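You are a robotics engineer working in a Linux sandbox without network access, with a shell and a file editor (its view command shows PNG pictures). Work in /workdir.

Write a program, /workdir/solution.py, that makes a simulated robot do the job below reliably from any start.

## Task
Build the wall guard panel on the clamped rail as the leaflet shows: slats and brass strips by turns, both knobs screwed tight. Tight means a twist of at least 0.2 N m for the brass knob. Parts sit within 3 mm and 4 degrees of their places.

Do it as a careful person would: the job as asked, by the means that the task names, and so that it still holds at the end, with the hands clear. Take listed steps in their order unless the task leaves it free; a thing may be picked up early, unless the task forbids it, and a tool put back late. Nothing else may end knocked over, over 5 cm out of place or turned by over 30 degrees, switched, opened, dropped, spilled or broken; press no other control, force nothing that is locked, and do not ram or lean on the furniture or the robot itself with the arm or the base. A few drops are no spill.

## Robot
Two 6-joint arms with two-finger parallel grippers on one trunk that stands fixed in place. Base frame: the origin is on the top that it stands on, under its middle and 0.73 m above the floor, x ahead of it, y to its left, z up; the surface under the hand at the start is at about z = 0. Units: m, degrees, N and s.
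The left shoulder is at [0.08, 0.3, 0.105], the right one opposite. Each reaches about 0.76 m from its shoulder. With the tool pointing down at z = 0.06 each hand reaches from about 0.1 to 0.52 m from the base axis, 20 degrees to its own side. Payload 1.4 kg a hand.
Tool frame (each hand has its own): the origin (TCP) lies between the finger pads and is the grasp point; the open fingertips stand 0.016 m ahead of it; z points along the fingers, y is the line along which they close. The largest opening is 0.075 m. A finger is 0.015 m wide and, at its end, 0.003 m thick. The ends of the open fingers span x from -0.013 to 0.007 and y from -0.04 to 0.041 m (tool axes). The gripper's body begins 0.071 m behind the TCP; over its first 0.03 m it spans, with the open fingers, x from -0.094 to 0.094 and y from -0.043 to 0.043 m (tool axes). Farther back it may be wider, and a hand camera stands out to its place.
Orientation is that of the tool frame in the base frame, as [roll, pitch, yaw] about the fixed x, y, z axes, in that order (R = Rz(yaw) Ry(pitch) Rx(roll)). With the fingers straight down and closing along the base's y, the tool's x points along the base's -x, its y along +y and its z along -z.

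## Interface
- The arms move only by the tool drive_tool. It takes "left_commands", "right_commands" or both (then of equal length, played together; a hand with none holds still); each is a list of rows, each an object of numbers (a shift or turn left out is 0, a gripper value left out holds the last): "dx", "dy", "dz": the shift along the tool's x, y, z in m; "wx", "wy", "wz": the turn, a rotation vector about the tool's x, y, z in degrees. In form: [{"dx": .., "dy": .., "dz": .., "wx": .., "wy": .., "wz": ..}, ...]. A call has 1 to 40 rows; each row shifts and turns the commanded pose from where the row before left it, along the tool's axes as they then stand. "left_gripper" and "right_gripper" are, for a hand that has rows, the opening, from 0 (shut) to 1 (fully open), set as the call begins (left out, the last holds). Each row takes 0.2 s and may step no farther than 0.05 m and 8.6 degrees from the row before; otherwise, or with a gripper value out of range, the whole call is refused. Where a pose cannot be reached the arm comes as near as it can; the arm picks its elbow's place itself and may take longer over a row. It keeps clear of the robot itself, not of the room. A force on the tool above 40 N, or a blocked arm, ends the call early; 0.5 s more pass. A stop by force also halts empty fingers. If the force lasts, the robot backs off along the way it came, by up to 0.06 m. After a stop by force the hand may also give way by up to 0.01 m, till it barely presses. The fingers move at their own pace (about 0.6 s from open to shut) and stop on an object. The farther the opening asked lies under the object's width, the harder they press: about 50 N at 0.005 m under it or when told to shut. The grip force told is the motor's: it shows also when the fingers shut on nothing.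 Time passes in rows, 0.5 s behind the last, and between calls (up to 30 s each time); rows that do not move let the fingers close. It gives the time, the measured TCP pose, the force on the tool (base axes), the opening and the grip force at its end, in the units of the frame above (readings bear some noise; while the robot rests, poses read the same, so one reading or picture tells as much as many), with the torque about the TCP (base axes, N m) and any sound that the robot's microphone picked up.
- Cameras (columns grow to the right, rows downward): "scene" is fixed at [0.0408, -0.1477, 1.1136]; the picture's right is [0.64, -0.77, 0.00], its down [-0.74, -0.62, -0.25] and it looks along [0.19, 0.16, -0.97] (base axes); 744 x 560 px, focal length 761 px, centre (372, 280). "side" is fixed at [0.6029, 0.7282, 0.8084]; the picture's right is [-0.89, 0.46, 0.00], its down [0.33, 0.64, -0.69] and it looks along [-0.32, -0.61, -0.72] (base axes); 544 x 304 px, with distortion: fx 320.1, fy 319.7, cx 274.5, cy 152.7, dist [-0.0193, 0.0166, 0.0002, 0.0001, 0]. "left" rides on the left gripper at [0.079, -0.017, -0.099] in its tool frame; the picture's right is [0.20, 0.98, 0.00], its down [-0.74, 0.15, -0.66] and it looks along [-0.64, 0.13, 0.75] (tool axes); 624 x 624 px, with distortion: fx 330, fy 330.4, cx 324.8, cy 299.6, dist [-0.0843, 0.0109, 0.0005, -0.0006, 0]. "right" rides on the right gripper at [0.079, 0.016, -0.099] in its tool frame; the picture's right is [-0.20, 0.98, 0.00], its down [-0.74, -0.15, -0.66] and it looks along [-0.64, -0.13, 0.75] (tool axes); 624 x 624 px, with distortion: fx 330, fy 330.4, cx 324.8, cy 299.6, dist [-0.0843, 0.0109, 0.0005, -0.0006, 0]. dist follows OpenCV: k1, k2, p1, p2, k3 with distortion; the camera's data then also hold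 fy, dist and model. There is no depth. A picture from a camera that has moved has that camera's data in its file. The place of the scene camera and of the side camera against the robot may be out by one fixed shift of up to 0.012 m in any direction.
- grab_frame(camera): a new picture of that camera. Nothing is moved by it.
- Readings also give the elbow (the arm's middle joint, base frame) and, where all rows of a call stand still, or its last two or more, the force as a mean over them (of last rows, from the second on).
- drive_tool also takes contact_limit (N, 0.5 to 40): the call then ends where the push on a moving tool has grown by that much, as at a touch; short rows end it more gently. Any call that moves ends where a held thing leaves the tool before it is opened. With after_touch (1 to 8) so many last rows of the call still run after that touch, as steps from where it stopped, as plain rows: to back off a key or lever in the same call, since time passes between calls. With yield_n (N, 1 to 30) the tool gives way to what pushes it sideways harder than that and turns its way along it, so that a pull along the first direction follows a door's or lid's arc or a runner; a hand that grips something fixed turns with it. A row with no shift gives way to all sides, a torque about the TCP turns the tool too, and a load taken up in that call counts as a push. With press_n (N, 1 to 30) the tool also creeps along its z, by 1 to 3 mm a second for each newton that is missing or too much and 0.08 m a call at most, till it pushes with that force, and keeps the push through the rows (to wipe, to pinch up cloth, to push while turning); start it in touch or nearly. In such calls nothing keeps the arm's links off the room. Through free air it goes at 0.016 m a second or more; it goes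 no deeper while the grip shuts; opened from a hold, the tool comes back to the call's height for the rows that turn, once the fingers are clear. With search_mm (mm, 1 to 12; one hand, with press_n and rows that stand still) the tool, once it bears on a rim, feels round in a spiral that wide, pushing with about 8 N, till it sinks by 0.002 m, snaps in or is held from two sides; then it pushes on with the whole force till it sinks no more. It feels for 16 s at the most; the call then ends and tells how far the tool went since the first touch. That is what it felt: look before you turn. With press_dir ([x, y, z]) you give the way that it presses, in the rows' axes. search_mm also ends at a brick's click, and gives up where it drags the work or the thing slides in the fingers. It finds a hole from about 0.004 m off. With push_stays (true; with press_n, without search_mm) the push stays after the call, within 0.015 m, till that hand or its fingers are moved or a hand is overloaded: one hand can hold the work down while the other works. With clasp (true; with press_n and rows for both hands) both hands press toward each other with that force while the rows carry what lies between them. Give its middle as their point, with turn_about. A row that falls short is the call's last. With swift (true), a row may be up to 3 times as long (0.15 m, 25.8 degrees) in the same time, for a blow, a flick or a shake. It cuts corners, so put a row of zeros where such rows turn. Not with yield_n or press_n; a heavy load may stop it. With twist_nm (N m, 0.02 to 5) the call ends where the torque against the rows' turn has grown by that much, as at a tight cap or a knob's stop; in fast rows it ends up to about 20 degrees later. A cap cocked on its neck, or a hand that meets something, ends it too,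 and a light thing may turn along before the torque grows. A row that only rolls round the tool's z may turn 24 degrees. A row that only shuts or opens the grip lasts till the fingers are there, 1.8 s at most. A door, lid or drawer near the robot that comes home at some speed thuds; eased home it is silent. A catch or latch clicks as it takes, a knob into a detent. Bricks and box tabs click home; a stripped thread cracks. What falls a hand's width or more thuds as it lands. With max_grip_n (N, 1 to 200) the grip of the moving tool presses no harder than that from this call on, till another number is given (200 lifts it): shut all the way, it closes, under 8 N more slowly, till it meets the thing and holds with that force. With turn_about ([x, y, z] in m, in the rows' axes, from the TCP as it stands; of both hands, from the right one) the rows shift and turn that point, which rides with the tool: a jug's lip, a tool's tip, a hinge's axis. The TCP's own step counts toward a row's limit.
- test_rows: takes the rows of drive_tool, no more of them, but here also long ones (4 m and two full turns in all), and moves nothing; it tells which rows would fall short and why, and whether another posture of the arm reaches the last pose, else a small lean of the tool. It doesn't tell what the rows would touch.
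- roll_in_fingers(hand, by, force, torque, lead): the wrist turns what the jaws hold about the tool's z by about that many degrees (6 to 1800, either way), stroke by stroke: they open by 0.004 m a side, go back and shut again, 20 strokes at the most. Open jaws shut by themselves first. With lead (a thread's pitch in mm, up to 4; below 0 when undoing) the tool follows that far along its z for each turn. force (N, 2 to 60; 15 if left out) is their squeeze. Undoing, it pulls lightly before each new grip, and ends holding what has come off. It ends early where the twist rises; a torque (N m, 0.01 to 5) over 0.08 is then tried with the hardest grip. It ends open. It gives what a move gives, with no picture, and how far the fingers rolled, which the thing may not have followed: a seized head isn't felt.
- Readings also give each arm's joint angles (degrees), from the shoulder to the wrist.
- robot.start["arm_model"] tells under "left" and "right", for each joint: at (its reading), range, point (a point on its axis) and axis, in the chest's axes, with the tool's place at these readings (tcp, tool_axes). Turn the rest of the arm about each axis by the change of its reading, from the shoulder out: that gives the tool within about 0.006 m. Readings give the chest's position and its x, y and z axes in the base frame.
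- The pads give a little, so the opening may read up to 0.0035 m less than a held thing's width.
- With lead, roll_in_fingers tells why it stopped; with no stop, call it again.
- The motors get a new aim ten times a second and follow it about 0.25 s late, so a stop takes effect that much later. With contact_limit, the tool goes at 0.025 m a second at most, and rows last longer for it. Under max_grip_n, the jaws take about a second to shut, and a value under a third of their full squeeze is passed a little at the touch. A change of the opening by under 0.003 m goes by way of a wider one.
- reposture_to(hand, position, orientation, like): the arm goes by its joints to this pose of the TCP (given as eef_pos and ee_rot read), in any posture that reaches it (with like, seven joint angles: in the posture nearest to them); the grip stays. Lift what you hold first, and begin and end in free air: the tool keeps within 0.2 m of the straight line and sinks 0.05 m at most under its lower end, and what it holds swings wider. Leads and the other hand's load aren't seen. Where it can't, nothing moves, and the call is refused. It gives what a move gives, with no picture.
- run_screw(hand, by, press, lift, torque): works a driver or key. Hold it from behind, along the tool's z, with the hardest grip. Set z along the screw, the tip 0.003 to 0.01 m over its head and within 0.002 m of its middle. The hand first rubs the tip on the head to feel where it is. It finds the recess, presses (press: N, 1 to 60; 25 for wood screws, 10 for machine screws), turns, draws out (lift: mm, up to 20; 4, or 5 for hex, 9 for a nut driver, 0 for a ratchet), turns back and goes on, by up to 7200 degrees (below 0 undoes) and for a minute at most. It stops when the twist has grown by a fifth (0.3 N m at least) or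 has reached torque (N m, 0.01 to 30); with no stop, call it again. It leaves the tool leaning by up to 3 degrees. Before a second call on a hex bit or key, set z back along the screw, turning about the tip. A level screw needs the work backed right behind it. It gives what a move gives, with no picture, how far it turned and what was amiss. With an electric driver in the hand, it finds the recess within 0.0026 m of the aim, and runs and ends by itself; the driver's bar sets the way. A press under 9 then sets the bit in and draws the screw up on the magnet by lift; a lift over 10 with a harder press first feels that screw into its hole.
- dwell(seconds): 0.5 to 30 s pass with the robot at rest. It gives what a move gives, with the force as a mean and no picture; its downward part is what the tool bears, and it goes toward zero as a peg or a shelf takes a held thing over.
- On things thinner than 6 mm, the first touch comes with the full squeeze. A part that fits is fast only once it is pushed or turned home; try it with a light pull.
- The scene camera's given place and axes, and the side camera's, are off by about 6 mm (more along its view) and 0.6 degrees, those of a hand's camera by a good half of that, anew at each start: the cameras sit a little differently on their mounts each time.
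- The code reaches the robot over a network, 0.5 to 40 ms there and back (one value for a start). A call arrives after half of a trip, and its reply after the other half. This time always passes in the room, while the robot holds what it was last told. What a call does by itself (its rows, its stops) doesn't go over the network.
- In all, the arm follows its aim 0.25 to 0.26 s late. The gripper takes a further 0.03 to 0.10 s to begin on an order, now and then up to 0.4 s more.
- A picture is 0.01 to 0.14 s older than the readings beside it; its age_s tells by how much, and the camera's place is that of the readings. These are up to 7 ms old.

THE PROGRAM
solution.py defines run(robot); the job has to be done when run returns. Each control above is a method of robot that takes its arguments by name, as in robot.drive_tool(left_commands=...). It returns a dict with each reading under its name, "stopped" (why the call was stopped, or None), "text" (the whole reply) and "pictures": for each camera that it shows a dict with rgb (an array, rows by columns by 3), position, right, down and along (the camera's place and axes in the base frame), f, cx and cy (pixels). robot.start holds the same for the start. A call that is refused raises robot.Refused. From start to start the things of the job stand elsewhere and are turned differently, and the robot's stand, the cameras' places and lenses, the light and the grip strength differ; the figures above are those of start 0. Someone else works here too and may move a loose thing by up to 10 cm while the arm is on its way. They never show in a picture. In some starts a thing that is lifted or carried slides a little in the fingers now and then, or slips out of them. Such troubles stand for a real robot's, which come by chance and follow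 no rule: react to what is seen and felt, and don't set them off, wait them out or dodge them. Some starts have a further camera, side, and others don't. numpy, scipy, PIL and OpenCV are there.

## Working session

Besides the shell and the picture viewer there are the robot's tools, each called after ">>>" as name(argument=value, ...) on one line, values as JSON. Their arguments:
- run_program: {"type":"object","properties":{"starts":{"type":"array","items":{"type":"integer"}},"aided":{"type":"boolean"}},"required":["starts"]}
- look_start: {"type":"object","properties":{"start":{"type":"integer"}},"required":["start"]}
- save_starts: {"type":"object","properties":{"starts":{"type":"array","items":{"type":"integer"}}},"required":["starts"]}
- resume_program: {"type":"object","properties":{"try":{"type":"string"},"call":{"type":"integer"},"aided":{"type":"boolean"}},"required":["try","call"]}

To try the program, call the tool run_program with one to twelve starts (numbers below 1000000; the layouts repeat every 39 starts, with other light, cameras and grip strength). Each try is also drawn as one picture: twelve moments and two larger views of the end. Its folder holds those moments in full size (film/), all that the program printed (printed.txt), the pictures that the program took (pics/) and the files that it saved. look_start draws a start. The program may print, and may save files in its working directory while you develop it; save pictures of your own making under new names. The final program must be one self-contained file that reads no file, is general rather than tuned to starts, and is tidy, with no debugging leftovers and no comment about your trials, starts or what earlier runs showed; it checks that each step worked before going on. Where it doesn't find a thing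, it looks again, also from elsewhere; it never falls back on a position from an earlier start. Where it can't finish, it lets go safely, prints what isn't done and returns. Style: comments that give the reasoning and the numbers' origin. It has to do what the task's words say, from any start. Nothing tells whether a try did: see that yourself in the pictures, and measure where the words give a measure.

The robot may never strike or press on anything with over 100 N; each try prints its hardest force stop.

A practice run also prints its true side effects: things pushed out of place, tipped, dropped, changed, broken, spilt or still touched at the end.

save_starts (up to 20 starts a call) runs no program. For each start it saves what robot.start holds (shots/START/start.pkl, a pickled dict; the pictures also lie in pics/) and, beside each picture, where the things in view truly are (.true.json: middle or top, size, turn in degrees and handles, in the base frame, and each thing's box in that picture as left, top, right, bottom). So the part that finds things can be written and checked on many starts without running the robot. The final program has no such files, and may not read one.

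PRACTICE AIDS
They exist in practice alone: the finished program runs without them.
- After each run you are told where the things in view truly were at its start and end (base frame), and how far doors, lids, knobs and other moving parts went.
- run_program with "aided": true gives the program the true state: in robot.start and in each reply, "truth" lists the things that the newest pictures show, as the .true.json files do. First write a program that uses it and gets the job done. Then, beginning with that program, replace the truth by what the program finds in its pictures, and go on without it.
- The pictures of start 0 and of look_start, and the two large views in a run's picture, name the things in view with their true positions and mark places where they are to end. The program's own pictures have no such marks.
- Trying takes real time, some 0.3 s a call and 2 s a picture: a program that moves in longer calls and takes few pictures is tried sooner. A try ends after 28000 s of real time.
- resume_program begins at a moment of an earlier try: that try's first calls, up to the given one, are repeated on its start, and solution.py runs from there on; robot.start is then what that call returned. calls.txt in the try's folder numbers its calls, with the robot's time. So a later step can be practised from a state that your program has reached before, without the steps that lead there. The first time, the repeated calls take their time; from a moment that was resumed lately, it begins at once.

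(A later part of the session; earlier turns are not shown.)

```bash
cd /workdir; cat src/20_shapes.py src/35_search.py; cat dev/note.py dev/rec.py
```

```text
# --------------------------------------------------------------------------------------- shapes
# Sizes are those of the kit and its jig, measured from calibrated close-ups, and are given in mm.

PLAIN, TEAK, BRASS, TAN, HOLE, PAPER = range(6)
WARMTH = np.array([0, 2, 2, 1, 2, 0])       # how far each is from the table's grey towards orange


class Hull:
    """A convex piece of a shape."""

    def __init__(self, corners, material):
        hull = ConvexHull(np.asarray(corners) * MM)
        self.corners, self.material = hull.points[hull.vertices], material
        self.planes = hull.equations[np.unique(hull.equations.round(6) + 0.0, axis=0, return_index=True)[1]]
        on = np.abs(self.corners @ self.planes[:, :3].T + self.planes[:, 3]) < 1e-6
        i, j = np.nonzero(np.triu(on.astype(int) @ on.T >= 2, 1))
        self.edges = np.stack([self.corners[i], self.corners[j]], 1)

    def hit(self, origin, rays):
        """Where the rays enter (inf for a miss) and the normal there."""
        slope = rays @ self.planes[:, :3].T
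        slope = np.where(np.abs(slope) < 1e-12, 1e-12, slope)
        reach = -(self.planes[:, :3] @ origin + self.planes[:, 3]) / slope
        entries = np.where(slope < 0, reach, -np.inf)
        entry, leave = entries.max(1), np.where(slope > 0, reach, np.inf).min(1)
        return np.where((entry < leave) & (entry > 0), entry, np.inf), self.planes[entries.argmax(1), :3]

    def outline(self, origin):
        return self.edges


def block(x, y, z, material):
    return Hull(grid(x, y, z), material)


class Round:
    """An upright cylinder as a piece of a shape."""

    def __init__(self, x, y, radius, z, material):
        self.centre, self.radius, self.z = np.array([x, y]) * MM, radius * MM, np.array(z) * MM
        self.material = material
        self.corners = grid([x - radius, x + radius], [y - radius, y + radius], z) * MM
        # The rims as 16 chords, drawn 1.3 % wider so that on average they lie on the circle.
        ring = self.around(np.linspace(0, 2 * np.pi, 17), 1.013)
        self.rims = np.concatenate([np.stack([ring[:-1, k], ring[1:, k]], 1) for k in (0, 1)])

    def around(self, angles, scale=1.0):
        """Lines along the side, at these angles."""
        xy = self.centre + scale * self.radius * np.c_[np.cos(angles), np.sin(angles)]
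        return np.stack([np.c_[xy, np.full(len(xy), z)] for z in self.z], 1)

    def hit(self, origin, rays):
        start = origin[:2] - self.centre
        a, b = (rays[:, :2] ** 2).sum(1) + 1e-12, rays[:, :2] @ start
        root = np.sqrt(np.maximum(b * b - a * (start @ start - self.radius ** 2), 0))
        rise = np.where(np.abs(rays[:, 2]) < 1e-9, 1e-9, rays[:, 2])
        caps = (self.z - origin[2]) / rise[:, None]
        side, cap = (-b - root) / a, caps.min(1)
        entry = np.maximum(side, cap)
        normal = np.where((cap > side)[:, None], np.outer(-np.sign(rise), [0, 0, 1]),
                          np.c_[(start + side[:, None] * rays[:, :2]) / self.radius, 0 * rise])
        return np.where((entry < np.minimum((root - b) / a, caps.max(1))) & (entry > 0), entry, np.inf), normal

    def outline(self, origin):
        start = origin[:2] - self.centre
        if norm(start) < 1.05 * self.radius:
            return self.rims
        # The side lines are moved a little towards the eye, to the depth at which rays just inside them end.
        angles = np.arctan2(start[1], start[0]) + np.array([-1, 1]) * (np.arccos(self.radius / norm(start)) - 0.2)
        return np.concatenate([self.rims, self.around(angles, 1 / np.cos(0.2))])


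class Kind:
    """A shape: the pieces that cameras see, and the boxes that the arms keep clear of."""

    def __init__(self, name, pieces, boxes=None):
        self.name, self.pieces, self.material = name, pieces, pieces[0].material
        corners = np.concatenate([piece.corners for piece in pieces])
        self.corners = grid(*zip(corners.min(0), corners.max(0)))
        self.boxes = np.array(boxes) * MM if boxes else np.stack([corners.min(0), corners.max(0)], 1)[None]
        self.box_corners = np.array([grid(*box) for box in self.boxes])
        self.half = self.boxes[0, :, 1]

    def distance(self, points, box):
        """Distance from a box that is given by its three ranges; negative inside. Round things have round boxes."""
        if isinstance(self.pieces[0], Round):
            points = np.stack([norm(points[..., :2]), 0 * points[..., 0], points[..., 2]], -1)
        beyond = np.maximum(box[:, 0] - points, points - box[:, 1])
        return norm(np.maximum(beyond, 0)) + np.minimum(beyond.max(-1), 0)


class Body:
    """A thing in the room. A part counts as built in once it has been seen in its place."""

    def __init__(self, kind, T):
        self.kind, self.T, self.built, self.staged = kind, T, False, False
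        self.mishaps = []       # (arm, grasp) of the tries that went wrong while it lay there

    def distance(self, points):
        local = apply(inv(self.T), points)
        return np.min([self.kind.distance(local, box) for box in self.kind.boxes], 0)

    def doubt(self, sway, move):
        """Covariance of its pose when, about its own axes, its ends may sway and its middle move by so much."""
        levers = np.maximum(np.roll(self.kind.half, 1), np.roll(self.kind.half, 2))
        if self.kind.half[0] > 0.1:     # a bar lies on one of its faces, so it is not free to roll
            levers[0] = levers[1]
        axes = linalg.block_diag(self.T[:3, :3], self.T[:3, :3])
        return axes @ spread(sway / levers, move) @ axes.T


def stile_pieces():
    """The groove, 8 deep and 11 wide, faces +x and is flared to 18 at both ends; the bore is 3 off centre."""
    cheeks = [Hull([[x, side * y, end * z] for x in (10, 17.8) for end in (1, -1)
                    for y, z in ((13.8, 75.8), (9, 75.8), (5.5, 70))], TEAK) for side in (1, -1)]
    bore = [Round(-3, 0, 4.7, (end * 75.8, end * 75.85), HOLE) for end in (1, -1)]
    return [block((-17.8, 10), (-13.8, 13.8), (-75.8, 75.8), TEAK)] + cheeks + bore


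def jig_kind():
    """The clamped rail (along y, its middle on the table at the origin) and all that is fixed around it.
    What stands on the table seems to begin 1 mm above it, where its shadow ends."""
    pieces = [block((-20.6, 20.6), (-149.6, 149.6), (1, 22.2), TEAK), block((-133.4, -97.7), (-130, 130), (1, 5.6), TAN)]
    boxes = [((-21, 21), (-150, 150), (0, 22)), ((-133, -97), (-130, 130), (0, 6))]
    for side in (1, -1):
        def across(near, far):
            return sorted((side * near, side * far))

        pieces += [Round(0, side * 128, 3.5, (22, 203), BRASS), block((-17, 17), across(144, 146.5), (22, 33), BRASS)]
        boxes += [((-4, 4), across(124, 132), (0, 204)),                # rod
                  ((-18, 18), across(104, 147), (0, 34)),               # socket
                  ((-45, 45), across(58, 82), (0, 3)),                  # clamps
                  ((-24, 24), across(58, 82), (0, 18)),
                  ((-119, -111), across(101, 109), (0, 24))]            # peg of the holder
        for other in (1, -1):
            rack = (other * 75 - 28.4, other * 75 - 11.8), across(192.5, 368.5)
            pieces += [block((other * 15, other * 16.5), across(104.3, 144), (22, 33.3), BRASS),
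                       block((other * 23.4, other * 44), across(58, 82), (2.2, 2.5), PLAIN),
                       block(*rack, (1.6, 4.9), TAN)]
            boxes.append(rack + ((0, 13),))
    return Kind('clamped rail', pieces, boxes)


def bar(name, length, width, height, material, *holes):
    """Rounded corners make a bar look 0.3 mm slimmer on each side than it is."""
    half = np.array([length, width, height]) / 2
    return Kind(name, [block(*np.outer(half - 0.3, [-1, 1]), material), *holes], [np.outer(half, [-1, 1])])


def furniture(name, *boxes):
    return Kind(name, [block(*box, PLAIN) for box in boxes], boxes)


def column(name, *tiers):
    """Cylinders (radius, height) that stand on one spot."""
    return Kind(name, [Round(0, 0, radius, (0, height), PLAIN) for radius, height in tiers],
                [((-radius, radius), (-radius, radius), (0, height)) for radius, height in tiers])


JIG = jig_kind()
TABLE = furniture('table', ((-900, 900), (-900, 1500), (-99, 0)))
# From the rail's middle: the walls to the right and behind, and the things of the job to the left.
ROOM = furniture('room', ((-900, 900), (-900, -486), (0, 1500)), ((375, 900), (-900, 1500), (0, 1500)),
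                 ((-110, 30), (468, 540), (0, 24)), ((-250, 340), (535, 1500), (0, 60)), ((140, 340), (640, 1500), (0, 300)))
PANEL = furniture('finished panel', ((-16, 16), (-150, 150), (0, 194)))
LEAFLET = furniture('leaflet', ((0, 60), (-330, 330), (0, 360)))
STILE = Kind('stile', stile_pieces())
SLAT = bar('slat', 228, 10, 18, TEAK)
STRIP = bar('brass strip', 228, 10, 12, BRASS)
RAIL = bar('top rail', 300, 32, 18, TEAK, *[Round(x, 0, 4.7, (end * 8.7, end * 8.75), HOLE)
                                            for x in (128, -128) for end in (1, -1)])
KNOB = Kind('knob', [Round(0, 0, 12.8, (-9.4, 3.2), BRASS), Round(0, 0, 10.2, (3.2, 6.7), BRASS), Round(0, 0, 4, (-9.45, -9.4), HOLE)],
            [((-13, 13), (-13, 13), (-10, 10))])
KIT = {STILE: 2, SLAT: 5, STRIP: 5, RAIL: 1, KNOB: 2}


def ball_chain(kind):
    """Balls (x, y, z, radius) that cover a part."""
    half = np.sort(kind.half)
    end = np.where(kind.half == half[2], half[2] - half[0] / 2, 0) * (half[2] > 0.05)
    count = int(2 * norm(end) / half[1]) + 1
    return np.c_[np.linspace(-end, end, count), np.full(count, 1.05 * norm(half[:2]))]


# -------------------------------------------------------------------------------- finding parts

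def colour_maps(view, jig):
    """For each pixel: how surely it is teak, how surely brass, and whether it counts, each from 0 to 255."""
    image = cv2.GaussianBlur(view.rgb.astype('f4'), (0, 0), 0.8) + 1
    # The bare table makes up the greyer half of what lies around the rail, and gives the colour cast.
    table = grid(np.arange(-0.35, 0.1, 0.01), np.arange(-0.44, 0.44, 0.01), [0])
    pixels, shown = view.shows(apply(inv(view.T) @ jig.T, table))
    if shown.sum() > 50:
        samples = image[tuple(pixels[shown].round().astype(int).T[::-1])]
        samples = samples / samples.mean(1, keepdims=True)
        tint = samples[:, 0] - samples[:, 2]
        image /= np.median(samples[tint <= np.percentile(tint, 70)], 0)
    red, green, blue = np.moveaxis(image / (image.mean(2, keepdims=True) + 12), 2, 0)
    # Table, paper and the tan racks have a hue of 0 +- 0.012 on this scale, teak -0.075 and brass +0.11.
    hue = green - (red + blue) / 2 - 0.055 * (red - blue)
    coloured = np.clip((red - blue - 0.1) / 0.25, 0, 1)
    maps = np.dstack([coloured * np.clip((-hue - 0.01) / 0.03, 0, 1), coloured * np.clip((hue - 0.015) / 0.04, 0, 1),
                      np.ones_like(hue)])
    maps[0, 0] = 0
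    return (255 * maps).astype('u1')


class Cloud:
    """The space over the bench as cubes; those that look like teak or brass from every side are filled."""

    STEP = 3 * MM

    def __init__(self, views, jig):
        self.views, self.maps = views, [colour_maps(view, jig) for view in views]
        self.low = jig.T[:3, 3] + [-0.42, -0.47, self.STEP / 2]
        self.shape = (np.array([0.72, 0.98, 0.21]) / self.STEP).astype(int)
        self.cells = np.concatenate([self.carve(grid(slab, *map(np.arange, self.shape[1:])))
                                     for slab in np.array_split(np.arange(self.shape[0]), 60)])
        self.points = self.low + self.STEP * self.cells
        self.spots = [self.project(view, self.points) for view in views]
        self.free = np.ones(len(self.cells), bool)
        self.filled, brass = self.vote()
        self.shares = {TEAK: 1 - brass, BRASS: brass}

    @staticmethod
    def project(view, points):
        """Index of each point's pixel; that of the first pixel, which says nothing, where it is not shown."""
        pixels, shown = view.shows(apply(inv(view.T), points))
        return (pixels.round() @ [1, view.size[0]] * shown).astype('i4')

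    def carve(self, cells):
        votes = np.zeros((len(cells), 3), 'f4')
        for view, maps in zip(self.views, self.maps):
            votes += maps.reshape(-1, 3)[self.project(view, self.low + self.STEP * cells)] / 255
            alive = votes[:, 0] + votes[:, 1] > 0.6 * votes[:, 2] - 1.5
            cells, votes = cells[alive], votes[alive]
        return cells[votes[:, 0] + votes[:, 1] > 0.45 * votes[:, 2] + 0.5]

    def vote(self):
        """How surely each cube is filled, and how surely with brass."""
        teak, brass, seen = sum(maps.reshape(-1, 3)[spots] / 255 for maps, spots in zip(self.maps, self.spots)).T
        return (np.clip(((teak + brass) / (seen + 0.8) - 0.45) / 0.35, 0, 1),
                np.clip(2 * brass / (teak + brass + 1e-6) - 0.5, 0, 1))

    def remove(self, body):
        """Empties the body's place; the pixels that it covers now speak less for anything else."""
        # No view sees bare table past the space just before and behind the panel, so that only seems filled.
        for aside in np.array([0, -10, 10] if body.built else [0]) * MM:
            self.free &= body.distance(self.points + [aside, 0, 0]) > 2.5 * MM
        for view, maps in zip(self.views, self.maps):
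            for piece in body.kind.pieces:
                corners = apply(inv(view.T) @ body.T, piece.corners)
                if piece.material in (TEAK, BRASS) and corners[:, 2].min() > 0.02:
                    outline = cv2.convexHull(view.pixel(corners).clip(-3000, 3000).round().astype('i4'))
                    cv2.fillConvexPoly(maps, outline, 0)
                    cv2.polylines(maps, [outline], True, 0, 3)

    def field(self, material, but):
        """The cubes' filling with this material, but for the places of some bodies."""
        filled = (0.6 * self.filled + 0.4 * self.vote()[0]) * self.free * self.shares[material]
        for body in but:
            filled *= body.distance(self.points) > 2.5 * MM
        field = np.zeros(self.shape, 'f4')
        field[tuple(self.cells.T)] = filled
        return field

    def at(self, field, points):
        spots = np.moveaxis((points - self.low) / self.STEP, -1, 0)
        return ndimage.map_coordinates(field, spots, order=1, mode='grid-constant')

    def fit(self, field, kind, poses):
        """How well the kind's inside is filled at these poses, and a shell around it empty."""
        inside = grid(*[np.linspace(-1, 1, 16 if half > 0.05 else 3) * (half - 2.5 * MM) for half in kind.half])
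        shell = np.concatenate([np.where(np.arange(3) == axis, side * (kind.half + 4 * MM), inside)
                                [side * inside[:, axis] > kind.half[axis] - 3 * MM] for axis in range(3) for side in (1, -1)])
        ends = shell[np.abs(shell).max(1) > kind.half.max() + MM]
        filling = [self.at(field, apply(poses, points)).mean(-1) for points in (inside, shell, ends)]
        return filling[0] - 0.4 * filling[1] - 0.15 * filling[2]

    def best(self, kind, but):
        """The pose at which the kind fits the cloud best, or None."""
        field = self.field(kind.material, but)
        core = ndimage.uniform_filter(field, int(2 * kind.half.min() / self.STEP) - 1)
        filled = self.points[core[tuple(self.cells.T)] > 0.5]
        if len(filled) < 20:
            return None
        if kind is KNOB:
            # The nuts of the neighbouring job look alike; they stand 0.48 m to the left of the rail.
            places = filled[RANDOM.integers(len(filled), size=6000)]
            places[:, 1] = np.minimum(places[:, 1], self.low[1] + 0.47 + 0.435)
            poses = pose(np.eye(3), places)
        else:
            # Two filled cubes nearly a part's length apart propose its axis.
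            a, b = filled.astype('f4')[RANDOM.integers(len(filled), size=(2, 600000))]
            apart = np.abs(norm(b - a) / kind.half.max() - 1.75) < 0.25
            a, b = a[apart], b[apart]
            if not len(a):
                return None
            joined = sum(self.at(core, a + share * (b - a)) for share in np.linspace(0, 1, 12))
            a, b = (ends[np.argsort(-joined)[:150]] for ends in (a, b))
            axis = unit(b - a)
            level = unit(np.cross([1e-6, 0, 1], axis))
            poses = pose(np.stack([axis, level, np.cross(axis, level)], -1), (a + b) / 2)
            rolls = spin('x', np.arange(0, 180, 22.5) * DEG) @ spin('y', 90 * DEG) if kind is STILE else spin('x', np.r_[0, 90 * DEG])
            poses = (poses[:, None] @ rolls).reshape(-1, 4, 4)
        start = poses[self.fit(field, kind, poses).argmax()]
        doubt = Body(kind, start).doubt(3 * MM, 0.1 * kind.half.clip(0.02))
        T = nudge(start, climb(lambda draws, _: self.fit(field, kind, nudge(start, draws)), doubt, range(8), 150))
        return T if self.fit(field, kind, T) > 0.25 else None


def agreement(views, body, bodies):
    """The share of the body's edges that the views do show, of those that they should. The ends of a bar
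    count by themselves as well, since its long edges look the same wherever it lies along them."""
    shown, ends = [], []
    for view in views:
        edges = Edges(view, [body], bodies)
        place, weight = edges.candidates(3)
        shown.append(np.minimum((weight * np.exp(-0.5 * place ** 2)).max(1, initial=0) / 0.2, 1))
        ends.append(np.abs(unit(edges.gain) @ body.T[:3, :3] * body.kind.half).max(1) > 0.04)
    shown, ends = np.concatenate(shown), np.concatenate(ends)
    body.detail = f'{shown.sum() / (len(shown) + 10):.2f}/{len(shown)} e{shown[ends].sum() / max(ends.sum(), 1):.2f}/{ends.sum()}'  # dev
    # A knob's inner edges, brass on brass, are a tenth of all, and are often lost in its gloss.
    return min(shown.sum() / (len(shown) + 10) + 0.1 * (body.kind is KNOB), 0.3 + (shown[ends].sum() + 5) / (ends.sum() + 5))


def guesses(kind, T):
    """The ways in which a part can rest that the cloud cannot tell apart."""
    if kind is KNOB:
        level = np.array([np.eye(4), spin('x', np.pi)] + list(spin('z', np.arange(0, 360, 30) * DEG) @ spin('x', 90 * DEG)))
        return shift(*T[:3, 3]) @ level
    if kind is STILE:
        if abs(T[2, 2]) > 0.97:
            T = shift(T[0, 3], T[1, 3], np.clip(T[2, 3], 0.076, 0.082) if T[2, 3] < 0.095 else T[2, 3])
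        return T @ spin('z', np.arange(0, 360, 30) * DEG)
    level = unit(np.cross([1e-6, 0, 1], T[:3, 0]))
    upright = pose(np.stack([T[:3, 0], level, np.cross(T[:3, 0], level)], -1), T[:3, 3])
    return [upright, upright @ spin('x', 90 * DEG)]


def settle(views, body, bodies, poses):
    """Aligns the body from each of these poses and leaves it at the best. Returns whether it is really there."""
    views = sorted(views, key=lambda view: -len(Edges(view, [body], bodies).points))[:10]
    results = []
    for T in poses:
        body.T = T
        align(views, {body: body.doubt(3 * MM, 3 * MM)}, bodies, (8, 5, 3), steady=True)
        results.append((agreement(views, body, bodies), body.T))
    # Strips and knobs look much the same from all sides, and most stand upright. Of a strip, the grip will tell.
    favour = np.r_[0.05 * (body.kind in (STRIP, KNOB)), np.zeros(len(results) - 1)]
    share, T = results[np.argmax(favour + [share for share, _ in results])]
    body.all=[round(float(r[0]),2) for r in results]  # dev
    body.T = T if share > 0.72 else poses[0]
    return share > 0.72


def find_parts(views, jig, known, wanted):
    """Finds the wanted parts ({kind: count}) among the known bodies, the large ones first. Returns them,
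    and the places that looked like a missing part but whose edges did not bear that out."""
    cloud, found, doubtful = Cloud(views, jig), [], []
    for body in known:
        cloud.remove(body)
    for kind in (RAIL, STILE, SLAT, STRIP, KNOB):
        missing, rejected = wanted.get(kind, 0), []
        while missing and len(rejected) < 4 and (T := cloud.best(kind, rejected)) is not None:
            body = Body(kind, T)
            if settle(views, body, known + found + [body], guesses(kind, T)):
                cloud.remove(body)
                found.append(body)
                missing -= 1
            else:
                rejected.append(Body(kind, T))
        doubtful += rejected[:missing]
    return found, doubtful
np.set_printoptions(precision=1,suppress=True,linewidth=220); cv2.setNumThreads(1)
JOB=None; _N=[0]
def _f(d): return np.r_[d[:3]/DEG,d[3:]/MM]
def _describe(p):
    T=p.part.T@p.grasp; U=p.route.poses[p.last]@p.grasp; L=2 if p.part.kind is KNOB else p.part.kind.half.argmax(); c=apply(p.grasp,np.array([[-MM,0,.012]]))[0]
    return f"{p.part.kind.name} {((p.part.T[:3,3]-JOB.jig.T[:3,3])/MM).round()} {p.arm.name[0]}{p.cost:.1f}(t{np.arccos(-T[2,2])/DEG:.0f}/{np.arccos(-U[2,2])/DEG:.0f} u{abs(c[L])/MM:.0f} w{p.width/MM:.0f} fall{(p.route.poses[p.last]-p.route.poses[-1])[2,3]/MM:.0f})"
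def note(tag,*a):
    if JOB is None: return
    o=[]; r=JOB.robot
    for x in a:
        if isinstance(x,Plan): o.append(_describe(x))
        elif isinstance(x,Arm): o.append(f"{x.name[0]} w{x.opening/MM:.1f} g{x.reply[x.name+'_grasp_force']:.0f} F{x.force} T{(100*x.torque).round().astype(int)}")
        elif isinstance(x,list) and x and isinstance(x[0],View):
            ims=[]
            for v in x:
                im=(255*(v.rgb[...,::-1]/255.)**0.7).astype('u1').copy(); B=JOB.visible(); e=Edges(v,B,B); pl,w=e.candidates(3); ok=(w*np.exp(-.5*pl**2)).max(1,initial=0)>.1
                for p,k in zip(e.pixels.round().astype(int),ok): im[p[1],p[0]]=(0,255,0) if k else (255,0,255)
                ims.append(cv2.copyMakeBorder(im[:624,:800],0,624-min(624,len(im)),0,0,0)); o.append(f"{v.camera.name[0]}{norm(offset(v.T,v.expected)[3:])/MM:.1f}")
            cv2.imwrite(f'n{r.n:04d}_{tag}.jpg',np.hstack(ims),[cv2.IMWRITE_JPEG_QUALITY,92])
        elif isinstance(x,np.ndarray): o.append(str(_f(x) if x.shape==(6,) else (x/MM).ravel()))
        elif isinstance(x,float): o.append(f'{x:.2f}' if abs(x)>.03 else f'{x/MM:.1f}mm')
        else: o.append(str(x))
    print(f'{r.n:4d} {r.now:4.0f}s {tag:5s}',' '.join(o),flush=True)
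def snapshot(job):
    """dev only: the job's knowledge, so that resume_program can go on from this call"""
    S=dict(jig=job.jig.T,parts=[(p.kind.name,p.T,p.built,p.staged) for p in job.parts],cams={c.name:(c.errors,c.doubt) for c in job.fixed+[a.camera for a in job.arms]},
        arms=[(a.aim,a.droop,a.drag,a.camera.seat) for a in job.arms],start=job.robot.first,n=job.robot.n)
    _pk.dump(S,open(f'snap{job.robot.n}.pkl','wb')); print('SNAP',job.robot.n)
def restore(robot,path):
    global JOB
    S=_pk.load(open(path,'rb')); now=robot.start; robot.start=robot.first=S['start']; robot.n=S['n']
    JOB=job=Dev(robot); K={k.name:k for k in KIT}
    job.jig=Body(JIG,S['jig']); job.furnish()
    for n,T,b,st in S['parts']: p=Body(K[n],T); p.built,p.staged=b,st; job.parts.append(p)
    for c in job.fixed+[a.camera for a in job.arms]: c.errors,c.doubt=S['cams'][c.name]
    for a,(aim,droop,drag,seat) in zip(job.arms,S['arms']): a.aim,a.droop,a.drag,a.camera.seat=aim,droop,drag,seat; a.read(robot.dwell(seconds=.5))
    return job
class _Tee:
    """dev only: everything goes to notes.txt, only lines in capitals or of the program itself to the reply"""
    def __init__(s):
        import sys
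        s.out=sys.stdout; s.f=open('notes.txt','w'); s.buf=''
    def write(s,t):
        s.f.write(t); s.f.flush(); s.buf+=t
        while '\n' in s.buf:
            l,s.buf=s.buf.split('\n',1)
            if not (l[:4].strip().isdigit() or l.startswith('SNAP') or 'SOUND' in l): s.out.write(l[:200]+'\n')
    def flush(s): s.out.flush()
import pickle as _pk, time as _tm
class Recorder:
    """dev only: logs every call (without the pixels)"""
    def __init__(s,robot):
        s._r=robot; s.start=s.first=robot.start; s.Refused=robot.Refused; s.log=[]; s.n=0; s.now=robot.start.get('time',0); s.npic=0
        s.log.append(('start',{},s.strip(robot.start)))
    def strip(s,r): return {k:({c:{a:b for a,b in p.items() if a!='rgb'} for c,p in v.items()} if k=='pictures' else v) for k,v in r.items()}
    def __getattr__(s,name):
        f=getattr(s._r,name)
        def call(**kw):
            r=f(**kw); s.n+=1; s.now=r.get('time',s.now); s.npic+=len(r.get('pictures',{}))
            s.log.append((name,kw,s.strip(r)))
            for k in r:
                if 'reach' in k: print('   !',k,r[k])
            if r['stopped']: print('   STOP',s.n,r['stopped'])
            for l in r['text'].split('\n'):
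                if 'sound' in l or 'heard' in l: print('   SOUND',s.n,l)
            return r
        return call
    def save(s): _pk.dump(s.log,open('log.pkl','wb'))
```

```bash
cd /workdir; grep -n -E "again|found|^Setback|take " runs/022_start46/notes.txt | cut -c1-420; ls runs/022_start46 | tr '\n' ' ' | cut -c1-1500; grep -v '^ *[0-9]* *[0-9]*s ' runs/022_start46/printed.txt | tail -30 | cut -c1-300
```

```text
3:  53  113s found 15 ('top rail', [142.0, -9.0, 9.0], [0.92, 0.61], '0.61/1103 e0.68/92') ('stile', [218.0, 190.0, 76.0], [0.48, 0.69, 0.43, 0.38, 0.47, 0.44, 0.46, 0.9, 0.55, 0.44, 0.44, 0.45], '0.45/1398 e0.56/211') ('stile', [472.0, -83.0, 31.0], [0.76, 0.53, 0.49, 0.45, 0.58, 0.53, 0.92, 0.58, 0.53, 0.62, 0.64, 0.55], '0.55/1205 e0.64/370') ('slat', [399.0, 159.0, 8.0], [0.97, 0.65], '0.65/1140 e0.62/87') ('slat
6:  59  160s take  stile [ 48. -68.  31.] r2.0(t32/45 u3 w36 fall0) 0.86/225 e1.00/29 [ 0.1  0.  -0.2 -0.7  0.1  0. ] r2.1
12:  85  217s take  stile [-170. -175.   75.] l1.0(t60/60 u2 w36 fall0) 0.94/187 e1.00/18 [ 0.3 -0.2 -0.5 -0.9  0.3  0.8] l1.6
31: 130  297s take  stile [-206.  206.   76.] r1.0(t60/60 u2 w36 fall0) 0.91/194 e0.77/36 [-0.  -0.   0.  -0.7  1.5 -0.4] r3.5
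51: 171  369s take  slat [-22. 281.  14.] l5.0(t45/45 u62 w10 fall0) 0.71/105 e0.00/0 [-0.   0.1 -0.3 -0.3  0.4 -0.2] l1.8
74: 221  462s take  brass strip [  67. -397.    4.] r7.6(t38/40 u62 w10 fall3) 0.94/156 e0.00/0 [-3.6  1.5 -0.  13.5  0.3 -2.5] r4.4
75:Setback: the brass strip is not where it was
77: 273  555s again ('brass strip', '0.62/1019 e0.14/65') ('brass strip', '0.71/1152 e0.75/61') ('knob', '0.62/366 e0.00/0') | 0.84/1754 e0.85/363 0.84/1105 e0.79/54 0.73/1076 e0.93/72 0.88/1158 e0.81/70 0.85/1271 e0.96/78 0.78/1071 e0.73/76 0.62/1019 e0.14/65 0.71/1152 e0.75/61 0.80/1263 e0.83/79 0.79/1183 e0.80/65 0.71/430 e0.00/0 0.62/366 e0.00/0
78: 273  555s found 15 ('brass strip', [404.0, -258.0, 11.0], [0.87, 0.86], '0.86/1112 e0.84/56') ('brass strip', [404.0, -258.0, 12.0], [0.73, 0.8], '0.80/954 e0.83/57') ('knob', [304.0, -0.0, 16.0], [0.73, 0.62, 0.6, 0.63, 0.62, 0.65, 0.59, 0.65, 0.66, 0.71, 0.66, 0.62, 0.61, 0.61], '0.51/345 e0.00/0') 0
81: 277  591s take  brass strip [ -20. -244.   12.] r6.9(t1/90 u48 w12 fall24) 0.72/149 e1.00/4 [ 0.   0.  -0.5 -0.  -0.  -0.1] r2.5
84: 288  617s take  brass strip [ -20. -243.   13.] r7.4(t40/40 u62 w10 fall3) 0.92/135 e0.00/0 [ 0.   0.2  0.3 -0.   0.5  0.7] r2.5
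103: 335  704s take  slat [-21. 317.  14.] l5.1(t45/45 u62 w10 fall0) 0.86/97 e0.00/0 [ 0.   0.  -0.1 -0.  -0.7 -0. ] l1.8
125: 382  813s take  top rail [-282.    4.    9.] l3.8(t1/0 u0 w32 fall0) 0.96/248 e1.00/34 [ 0.1 -0.1  0.1 -0.1 -0.5  0.3] l0.6
132: 404  870s take  brass strip [   5. -182.    5.] r6.3(t3/0 u18 w10 fall0) 0.87/185 e1.00/3 [-0.  -0.1  0.3  1.1 -0.   0. ] r1.1
139: 427  943s take  knob [-115.  -31.   16.] l5.6(t30/30 u1 w26 fall0) 0.68/71 e0.00/0 [-0. -0.  0.  0.  0. -0.] l1.0
147: 449 1026s take  knob [-119.   15.   16.] l5.7(t30/30 u1 w26 fall0) 0.62/32 e0.00/0 [-0.  -0.   0.   0.6  0.6  0.1] l1.6
150:Setback: the left arm: the robot keeps it off its own body
153:Setback: the left arm: the robot keeps it off its own body
156:Setback: the left arm: the robot keeps it off its own body
159:Setback: the left arm: the robot keeps it off its own body
calls.txt film film.png log.pkl n0059_take.jpg n0072_load.jpg n0078_seat.jpg n0085_take.jpg n0094_load.jpg n0102_load.jpg n0110_load.jpg n0122_seat.jpg n0130_take.jpg n0144_load.jpg n0149_load.jpg n0154_load.jpg n0166_seat.jpg n0171_take.jpg n0182_load.jpg n0192_load.jpg n0204_load.jpg n0214_seat.jpg n0221_take.jpg n0277_take.jpg n0288_take.jpg n0301_load.jpg n0307_load.jpg n0319_load.jpg n0328_seat.jpg n0335_take.jpg n0345_load.jpg n0354_load.jpg n0366_load.jpg n0376_seat.jpg n0382_take.jpg n0392_load.jpg n0398_seat.jpg n0404_take.jpg n0414_load.jpg n0420_seat.jpg n0427_take.jpg n0436_load.jpg n0442_seat.jpg n0449_take.jpg notes.txt pics printed.txt snap122.pkl snap166.pkl snap214.pkl snap273.pkl snap283.pkl snap328.pkl snap376.pkl snap398.pkl snap420.pkl snap442.pkl snap53.pkl snap78.pkl solution.py 
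   STOP 56 stopped in row 15 (right hand): the arm was blocked; the commanded pose is now the measured one
Setback: the brass strip is not where it was
   at 221
   ! left hand out of reach, approached as far as the arm can row 4 (row 4: the arm would meet the other arm; short by 0.009 m and 2.0 degrees)
Setback: the left arm: the robot keeps it off its own body
   at 457
   ! left hand out of reach, approached as far as the arm can row 2 (row 2: the arm would meet the other arm; short by 0.004 m and 0.0 degrees)
Setback: the left arm: the robot keeps it off its own body
   at 460
   ! left hand out of reach, approached as far as the arm can row 2 (row 2: the arm would meet the other arm; short by 0.004 m and 0.0 degrees)
Setback: the left arm: the robot keeps it off its own body
   at 463
   ! left hand out of reach, approached as far as the arm can row 2 (row 2: the arm would meet the other arm; short by 0.005 m and 0.0 degrees)
Setback: the left arm: the robot keeps it off its own body
   at 466
END 466 1061.6 139 245 376 MB
```

View /workdir/runs/022_start46/film.png

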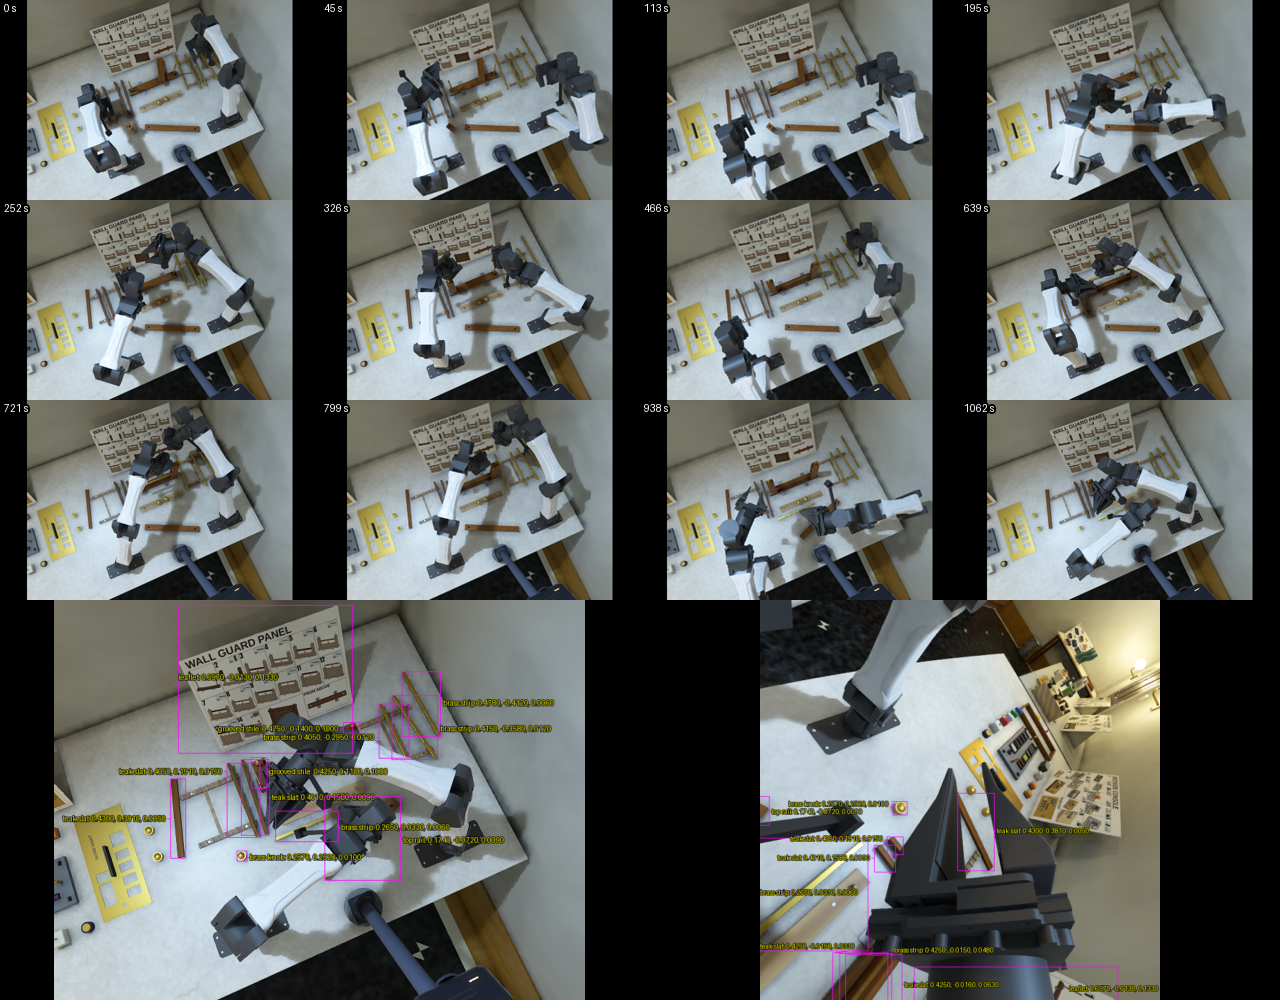

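```bash
cd /workdir; python tmp/calls.py 022_start46 442 466 | cut -c1-260; python tmp/calls.py 022_start46 53 58 | cut -c1-260; sed -n 3p runs/022_start46/notes.txt | sed 's/) (/)\n(/g' | cut -c1-200
```

```text
442 grab_frame {'camera': 'right'}
443 1002s drive r 33 q [ 49.8  13.6  76.9  28.8 -56.4  90. ] lag [-0.2 -0.2  0.9 -0.7 -0.2  0.7] p [220. 141. 357.] F [-0.7 -1.5  0.1] w20.1  
444 1003s drive l 2 q [ 10.5 -13.2 130.5  68.   31.  102.9] lag [ 0.1  0.2  0.1 -0.3 -0.3 -0.2] p [258. 287.  64.] F [ 0.8  0.3 -0.3] w42.0  
445 1012s drive r 22 q [  7.1 -40.5  90.2  72.7   7.7   6.2] lag [ 1.4  0.  -0.2  0.6  1.6  0.6] p [ 236. -296.  345.] F [-0.2  0.5  0.1] w20.1  
446 1016s drive l 18 q [-38.  -18.7  79.9  53.3 -26.5  49.8] lag [-0.3  0.3 -0.4  0.  -0.4 -0.1] p [360. 199. 414.] F [-0.2  0.1 -0.1] w42.0  
447 1021s drive l 21 q [-73.8  30.2  88.8  66.2 -28.3  71.9] lag [-0.1  0.5  0.2 -0.  -0.1  0.3] p [273. -18.  68.] F [ 0.  -0.8 -0.4] w42.0  
448 1026s drive r 22 q [ 50.2  13.2  77.   28.5 -55.9  90.5] lag [ 0.1  0.5 -0.2  0.2 -0.2 -0. ] p [217. 142. 359.] F [ 0.  -1.  -1.1] w20.1  
449 grab_frame {'camera': 'left'}
450 1029s drive l 10 q [-71.9  30.7  93.1  60.4 -28.3  74.2] lag [ 0.2  0.5  0.5 -0.6 -0.3  0.2] p [284. -11.  47.] F [0.5 0.6 0. ] w42.0  
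451 1032s drive l 9 q [-70.2  31.3  96.7  55.4 -28.3  76.1] lag [ 0.   0.8 -0.1 -0.1 -0.6 -0.1] p [293.  -4.  28.] F [-0.6 -0.2  0.5] w42.0  
452 1033s drive l 5 q [-70.3  31.4  96.4  55.5 -28.7  76. ] lag [ 0.   0.9 -0.5  0.2 -0.5 -0.3] p [294.  -5.  29.] F [-0.2  0.9  0.5] w42.0  
453 1034s drive l 2 q [-70.3  31.8  96.   56.  -29.   75.8] lag [ 0.   0.6 -0.  -0.3 -0.1 -0. ] p [294.  -5.  29.] F [0.  1.8 0.7] w25.8  
454 1037s drive l 11 q [-70.3  29.1  90.   65.1 -29.1  75.7] lag [ 0.  -0.2 -0.1  0.  -0.4 -0.1] p [295.  -5.  71.] F [ 0.9  0.4 -0.3] w25.8  
455 1052s drive l 9 q [-71.4  16.4  99.2  49.2 -14.4  44. ] lag [-0.1 -0.2  0.  -0.7  0.  -0.4] p [245. -28.  78.] F [ 0.3 -0.4 -1.1] w25.8  
456 1053s drive l 12 q [-73.8   3.2  95.7  48.9 -10.8  41.1] lag [ -3.1 -19.7  -3.5  -2.3   5.9  -3.7] p [223. -50. 176.] F [ 0.1 -0.2 -0.2] w25.8  ['left hand out of reach, approached as far as the arm can: row 4 (row 4: the arm would meet the other arm; shor
457 1054s repos l 0 q [-73.8   3.2  95.7  49.2 -10.8  41. ] lag [ -3.1 -19.8  -3.6  -2.6   6.   -3.6] p [223. -49. 175.] F [ 0.2 -1.4  0.5] w25.8  
458 1054s drive l 2 q [-73.8   3.2  95.8  49.2 -10.8  41. ] lag [-0.  0. -0.  0. -0. -0.] p [223. -49. 175.] F [ 0.  -0.1  0.4] w25.8  
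459 1056s drive l 9 q [-73.8   3.1  95.8  49.4 -10.8  41. ] lag [-0.1  0.6 -4.   3.8  0.2 -0.2] p [223. -48. 175.] F [-0.8  0.6 -1.1] w25.8  ['left hand out of reach, approached as far as the arm can: row 2 (row 2: the arm would meet the other arm; short by 0.
460 1056s repos l 0 q [-73.8   3.2  95.8  49.6 -10.8  41. ] lag [-0.1  0.5 -4.   3.5  0.1 -0.3] p [223. -47. 174.] F [ 0.2  0.3 -0.2] w25.8  
461 1057s drive l 2 q [-73.7   3.2  95.8  49.7 -10.7  41. ] lag [-0.  -0.   0.1 -0.1 -0.1 -0. ] p [223. -47. 174.] F [ 0.1 -0.3 -0.2] w25.8  
462 1058s drive l 9 q [-73.8   3.2  95.8  49.7 -10.8  41. ] lag [ 0.1  0.7 -4.1  3.8  0.3 -0.1] p [222. -47. 174.] F [ 0.   0.6 -1.2] w25.8  ['left hand out of reach, approached as far as the arm can: row 2 (row 2: the arm would meet the other arm; short by 0.
463 1059s repos l 0 q [-73.8   3.2  95.7  50.  -10.7  41. ] lag [ 0.1  0.6 -4.   3.5  0.3 -0.1] p [222. -46. 174.] F [ 0.4 -0.2 -0.1] w25.8  
464 1060s drive l 2 q [-73.8   3.2  95.7  50.  -10.7  41. ] lag [0. 0. 0. 0. 0. 0.] p [222. -46. 174.] F [-0.7 -0.7 -0.9] w25.8  
465 1061s drive l 9 q [-73.8   3.3  95.7  50.3 -10.8  41. ] lag [-0.1  0.6 -4.   3.6  0.3 -0.1] p [222. -45. 173.] F [-0.8  0.3 -0.4] w25.8  ['left hand out of reach, approached as far as the arm can: row 2 (row 2: the arm would meet the other arm; short by 0.
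466 1062s repos l 0 q [-73.8   3.3  95.7  50.5 -10.7  41. ] lag [-0.1  0.6 -4.   3.3  0.2 -0.1] p [222. -44. 173.] F [-0.1  1.1 -1. ] w25.8  
53 grab_frame {'camera': 'right'}
54 147s drive l 17 q [-38.3  -1.9  62.7  75.8  26.8 -93.6] lag [-0.5 -0.1  0.2 -0.2 -0.1 -0.6] p [254.   2. 395.] F [-0.3  0.2 -1.7] w75.0  
55 148s drive r 2 q [  0.1 -36.3  91.9  76.1  -0.1  -0.2] lag [-0.3 -0.3  0.6 -0.5 -0.2  0.2] p [ 242. -300.  313.] F [ 0.2 -0.4 -0.2] w51.9  
56 153s drive r 15 q [  3.1 -31.3  70.1  30.6  -5.4 -38.6] lag [ 1.  -0.3  0.5 -1.   1.3 -0.6] p [ 289. -299.  612.] F [-0.3 -0.1 -0.8] w51.9 stopped in row 15 (right hand): the arm was blocked; the commanded pose is now the measured one 
57 157s drive r 20 q [42.8  7.8 82.5 39.7 31.4 49.9] lag [ 0.3  0.3 -0.3  0.5  0.3  0.5] p [438. -29. 254.] F [-1.  -1.1 -0.2] w51.9  
58 160s drive r 11 q [41.  23.5 86.3 44.9 31.2 54.5] lag [-0.1  0.3 -0.3  0.  -0.   0.1] p [438. -44.  97.] F [-0.7 -0.3 -0.4] w51.9  
  53  113s found 15 ('top rail', [142.0, -9.0, 9.0], [0.92, 0.61], '0.61/1103 e0.68/92')
('stile', [218.0, 190.0, 76.0], [0.48, 0.69, 0.43, 0.38, 0.47, 0.44, 0.46, 0.9, 0.55, 0.44, 0.44, 0.45], '0.45/1398 e0.56/211')
('stile', [472.0, -83.0, 31.0], [0.76, 0.53, 0.49, 0.45, 0.58, 0.53, 0.92, 0.58, 0.53, 0.62, 0.64, 0.55], '0.55/1205 e0.64/370')
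('slat', [399.0, 159.0, 8.0], [0.97, 0.65], '0.65/1140 e0.62/87')
('slat', [427.0, 382.0, 3.0], [0.57, 0.81], '0.81/1067 e0.90/80')
('slat', [403.0, 192.0, 14.0], [0.96, 0.64], '0.64/1251 e0.64/97')
('slat', [402.0, 266.0, 15.0], [0.9, 0.63], '0.63/1412 e0.63/103')
('slat', [402.0, 303.0, 14.0], [0.93, 0.67], '0.67/1407 e0.64/110')
('brass strip', [428.0, -196.0, 5.0], [0.88, 0.87], '0.87/1269 e0.85/76')
('brass strip', [477.0, -411.0, 7.0], [0.79, 0.79], '0.79/1138 e0.87/81')
('brass strip', [414.0, -359.0, 10.0], [0.89, 0.84], '0.84/1361 e0.88/80')
('brass strip', [404.0, -258.0, 11.0], [0.83, 0.79], '0.79/1382 e0.91/81')
('brass strip', [404.0, -296.0, 10.0], [0.85, 0.84], '0.84/1425 e0.91/74')
('knob', [308.0, -45.0, 16.0], [0.98, 0.94, 0.82, 0.83, 0.83, 0.81, 0.8, 0.84, 0.84, 0.83, 0.79, 0.8, 0.79, 0.84], '0.74/347 e0.00/0')
('knob', [304.0, 0.0, 16.0], [0.99, 0.92, 0.83, 0.83, 0.82, 0.83, 0.77, 0.8, 0.81, 0.82, 0.78, 0.85, 0.77, 0.81], '0.71/361 e0.00/0') 0
```

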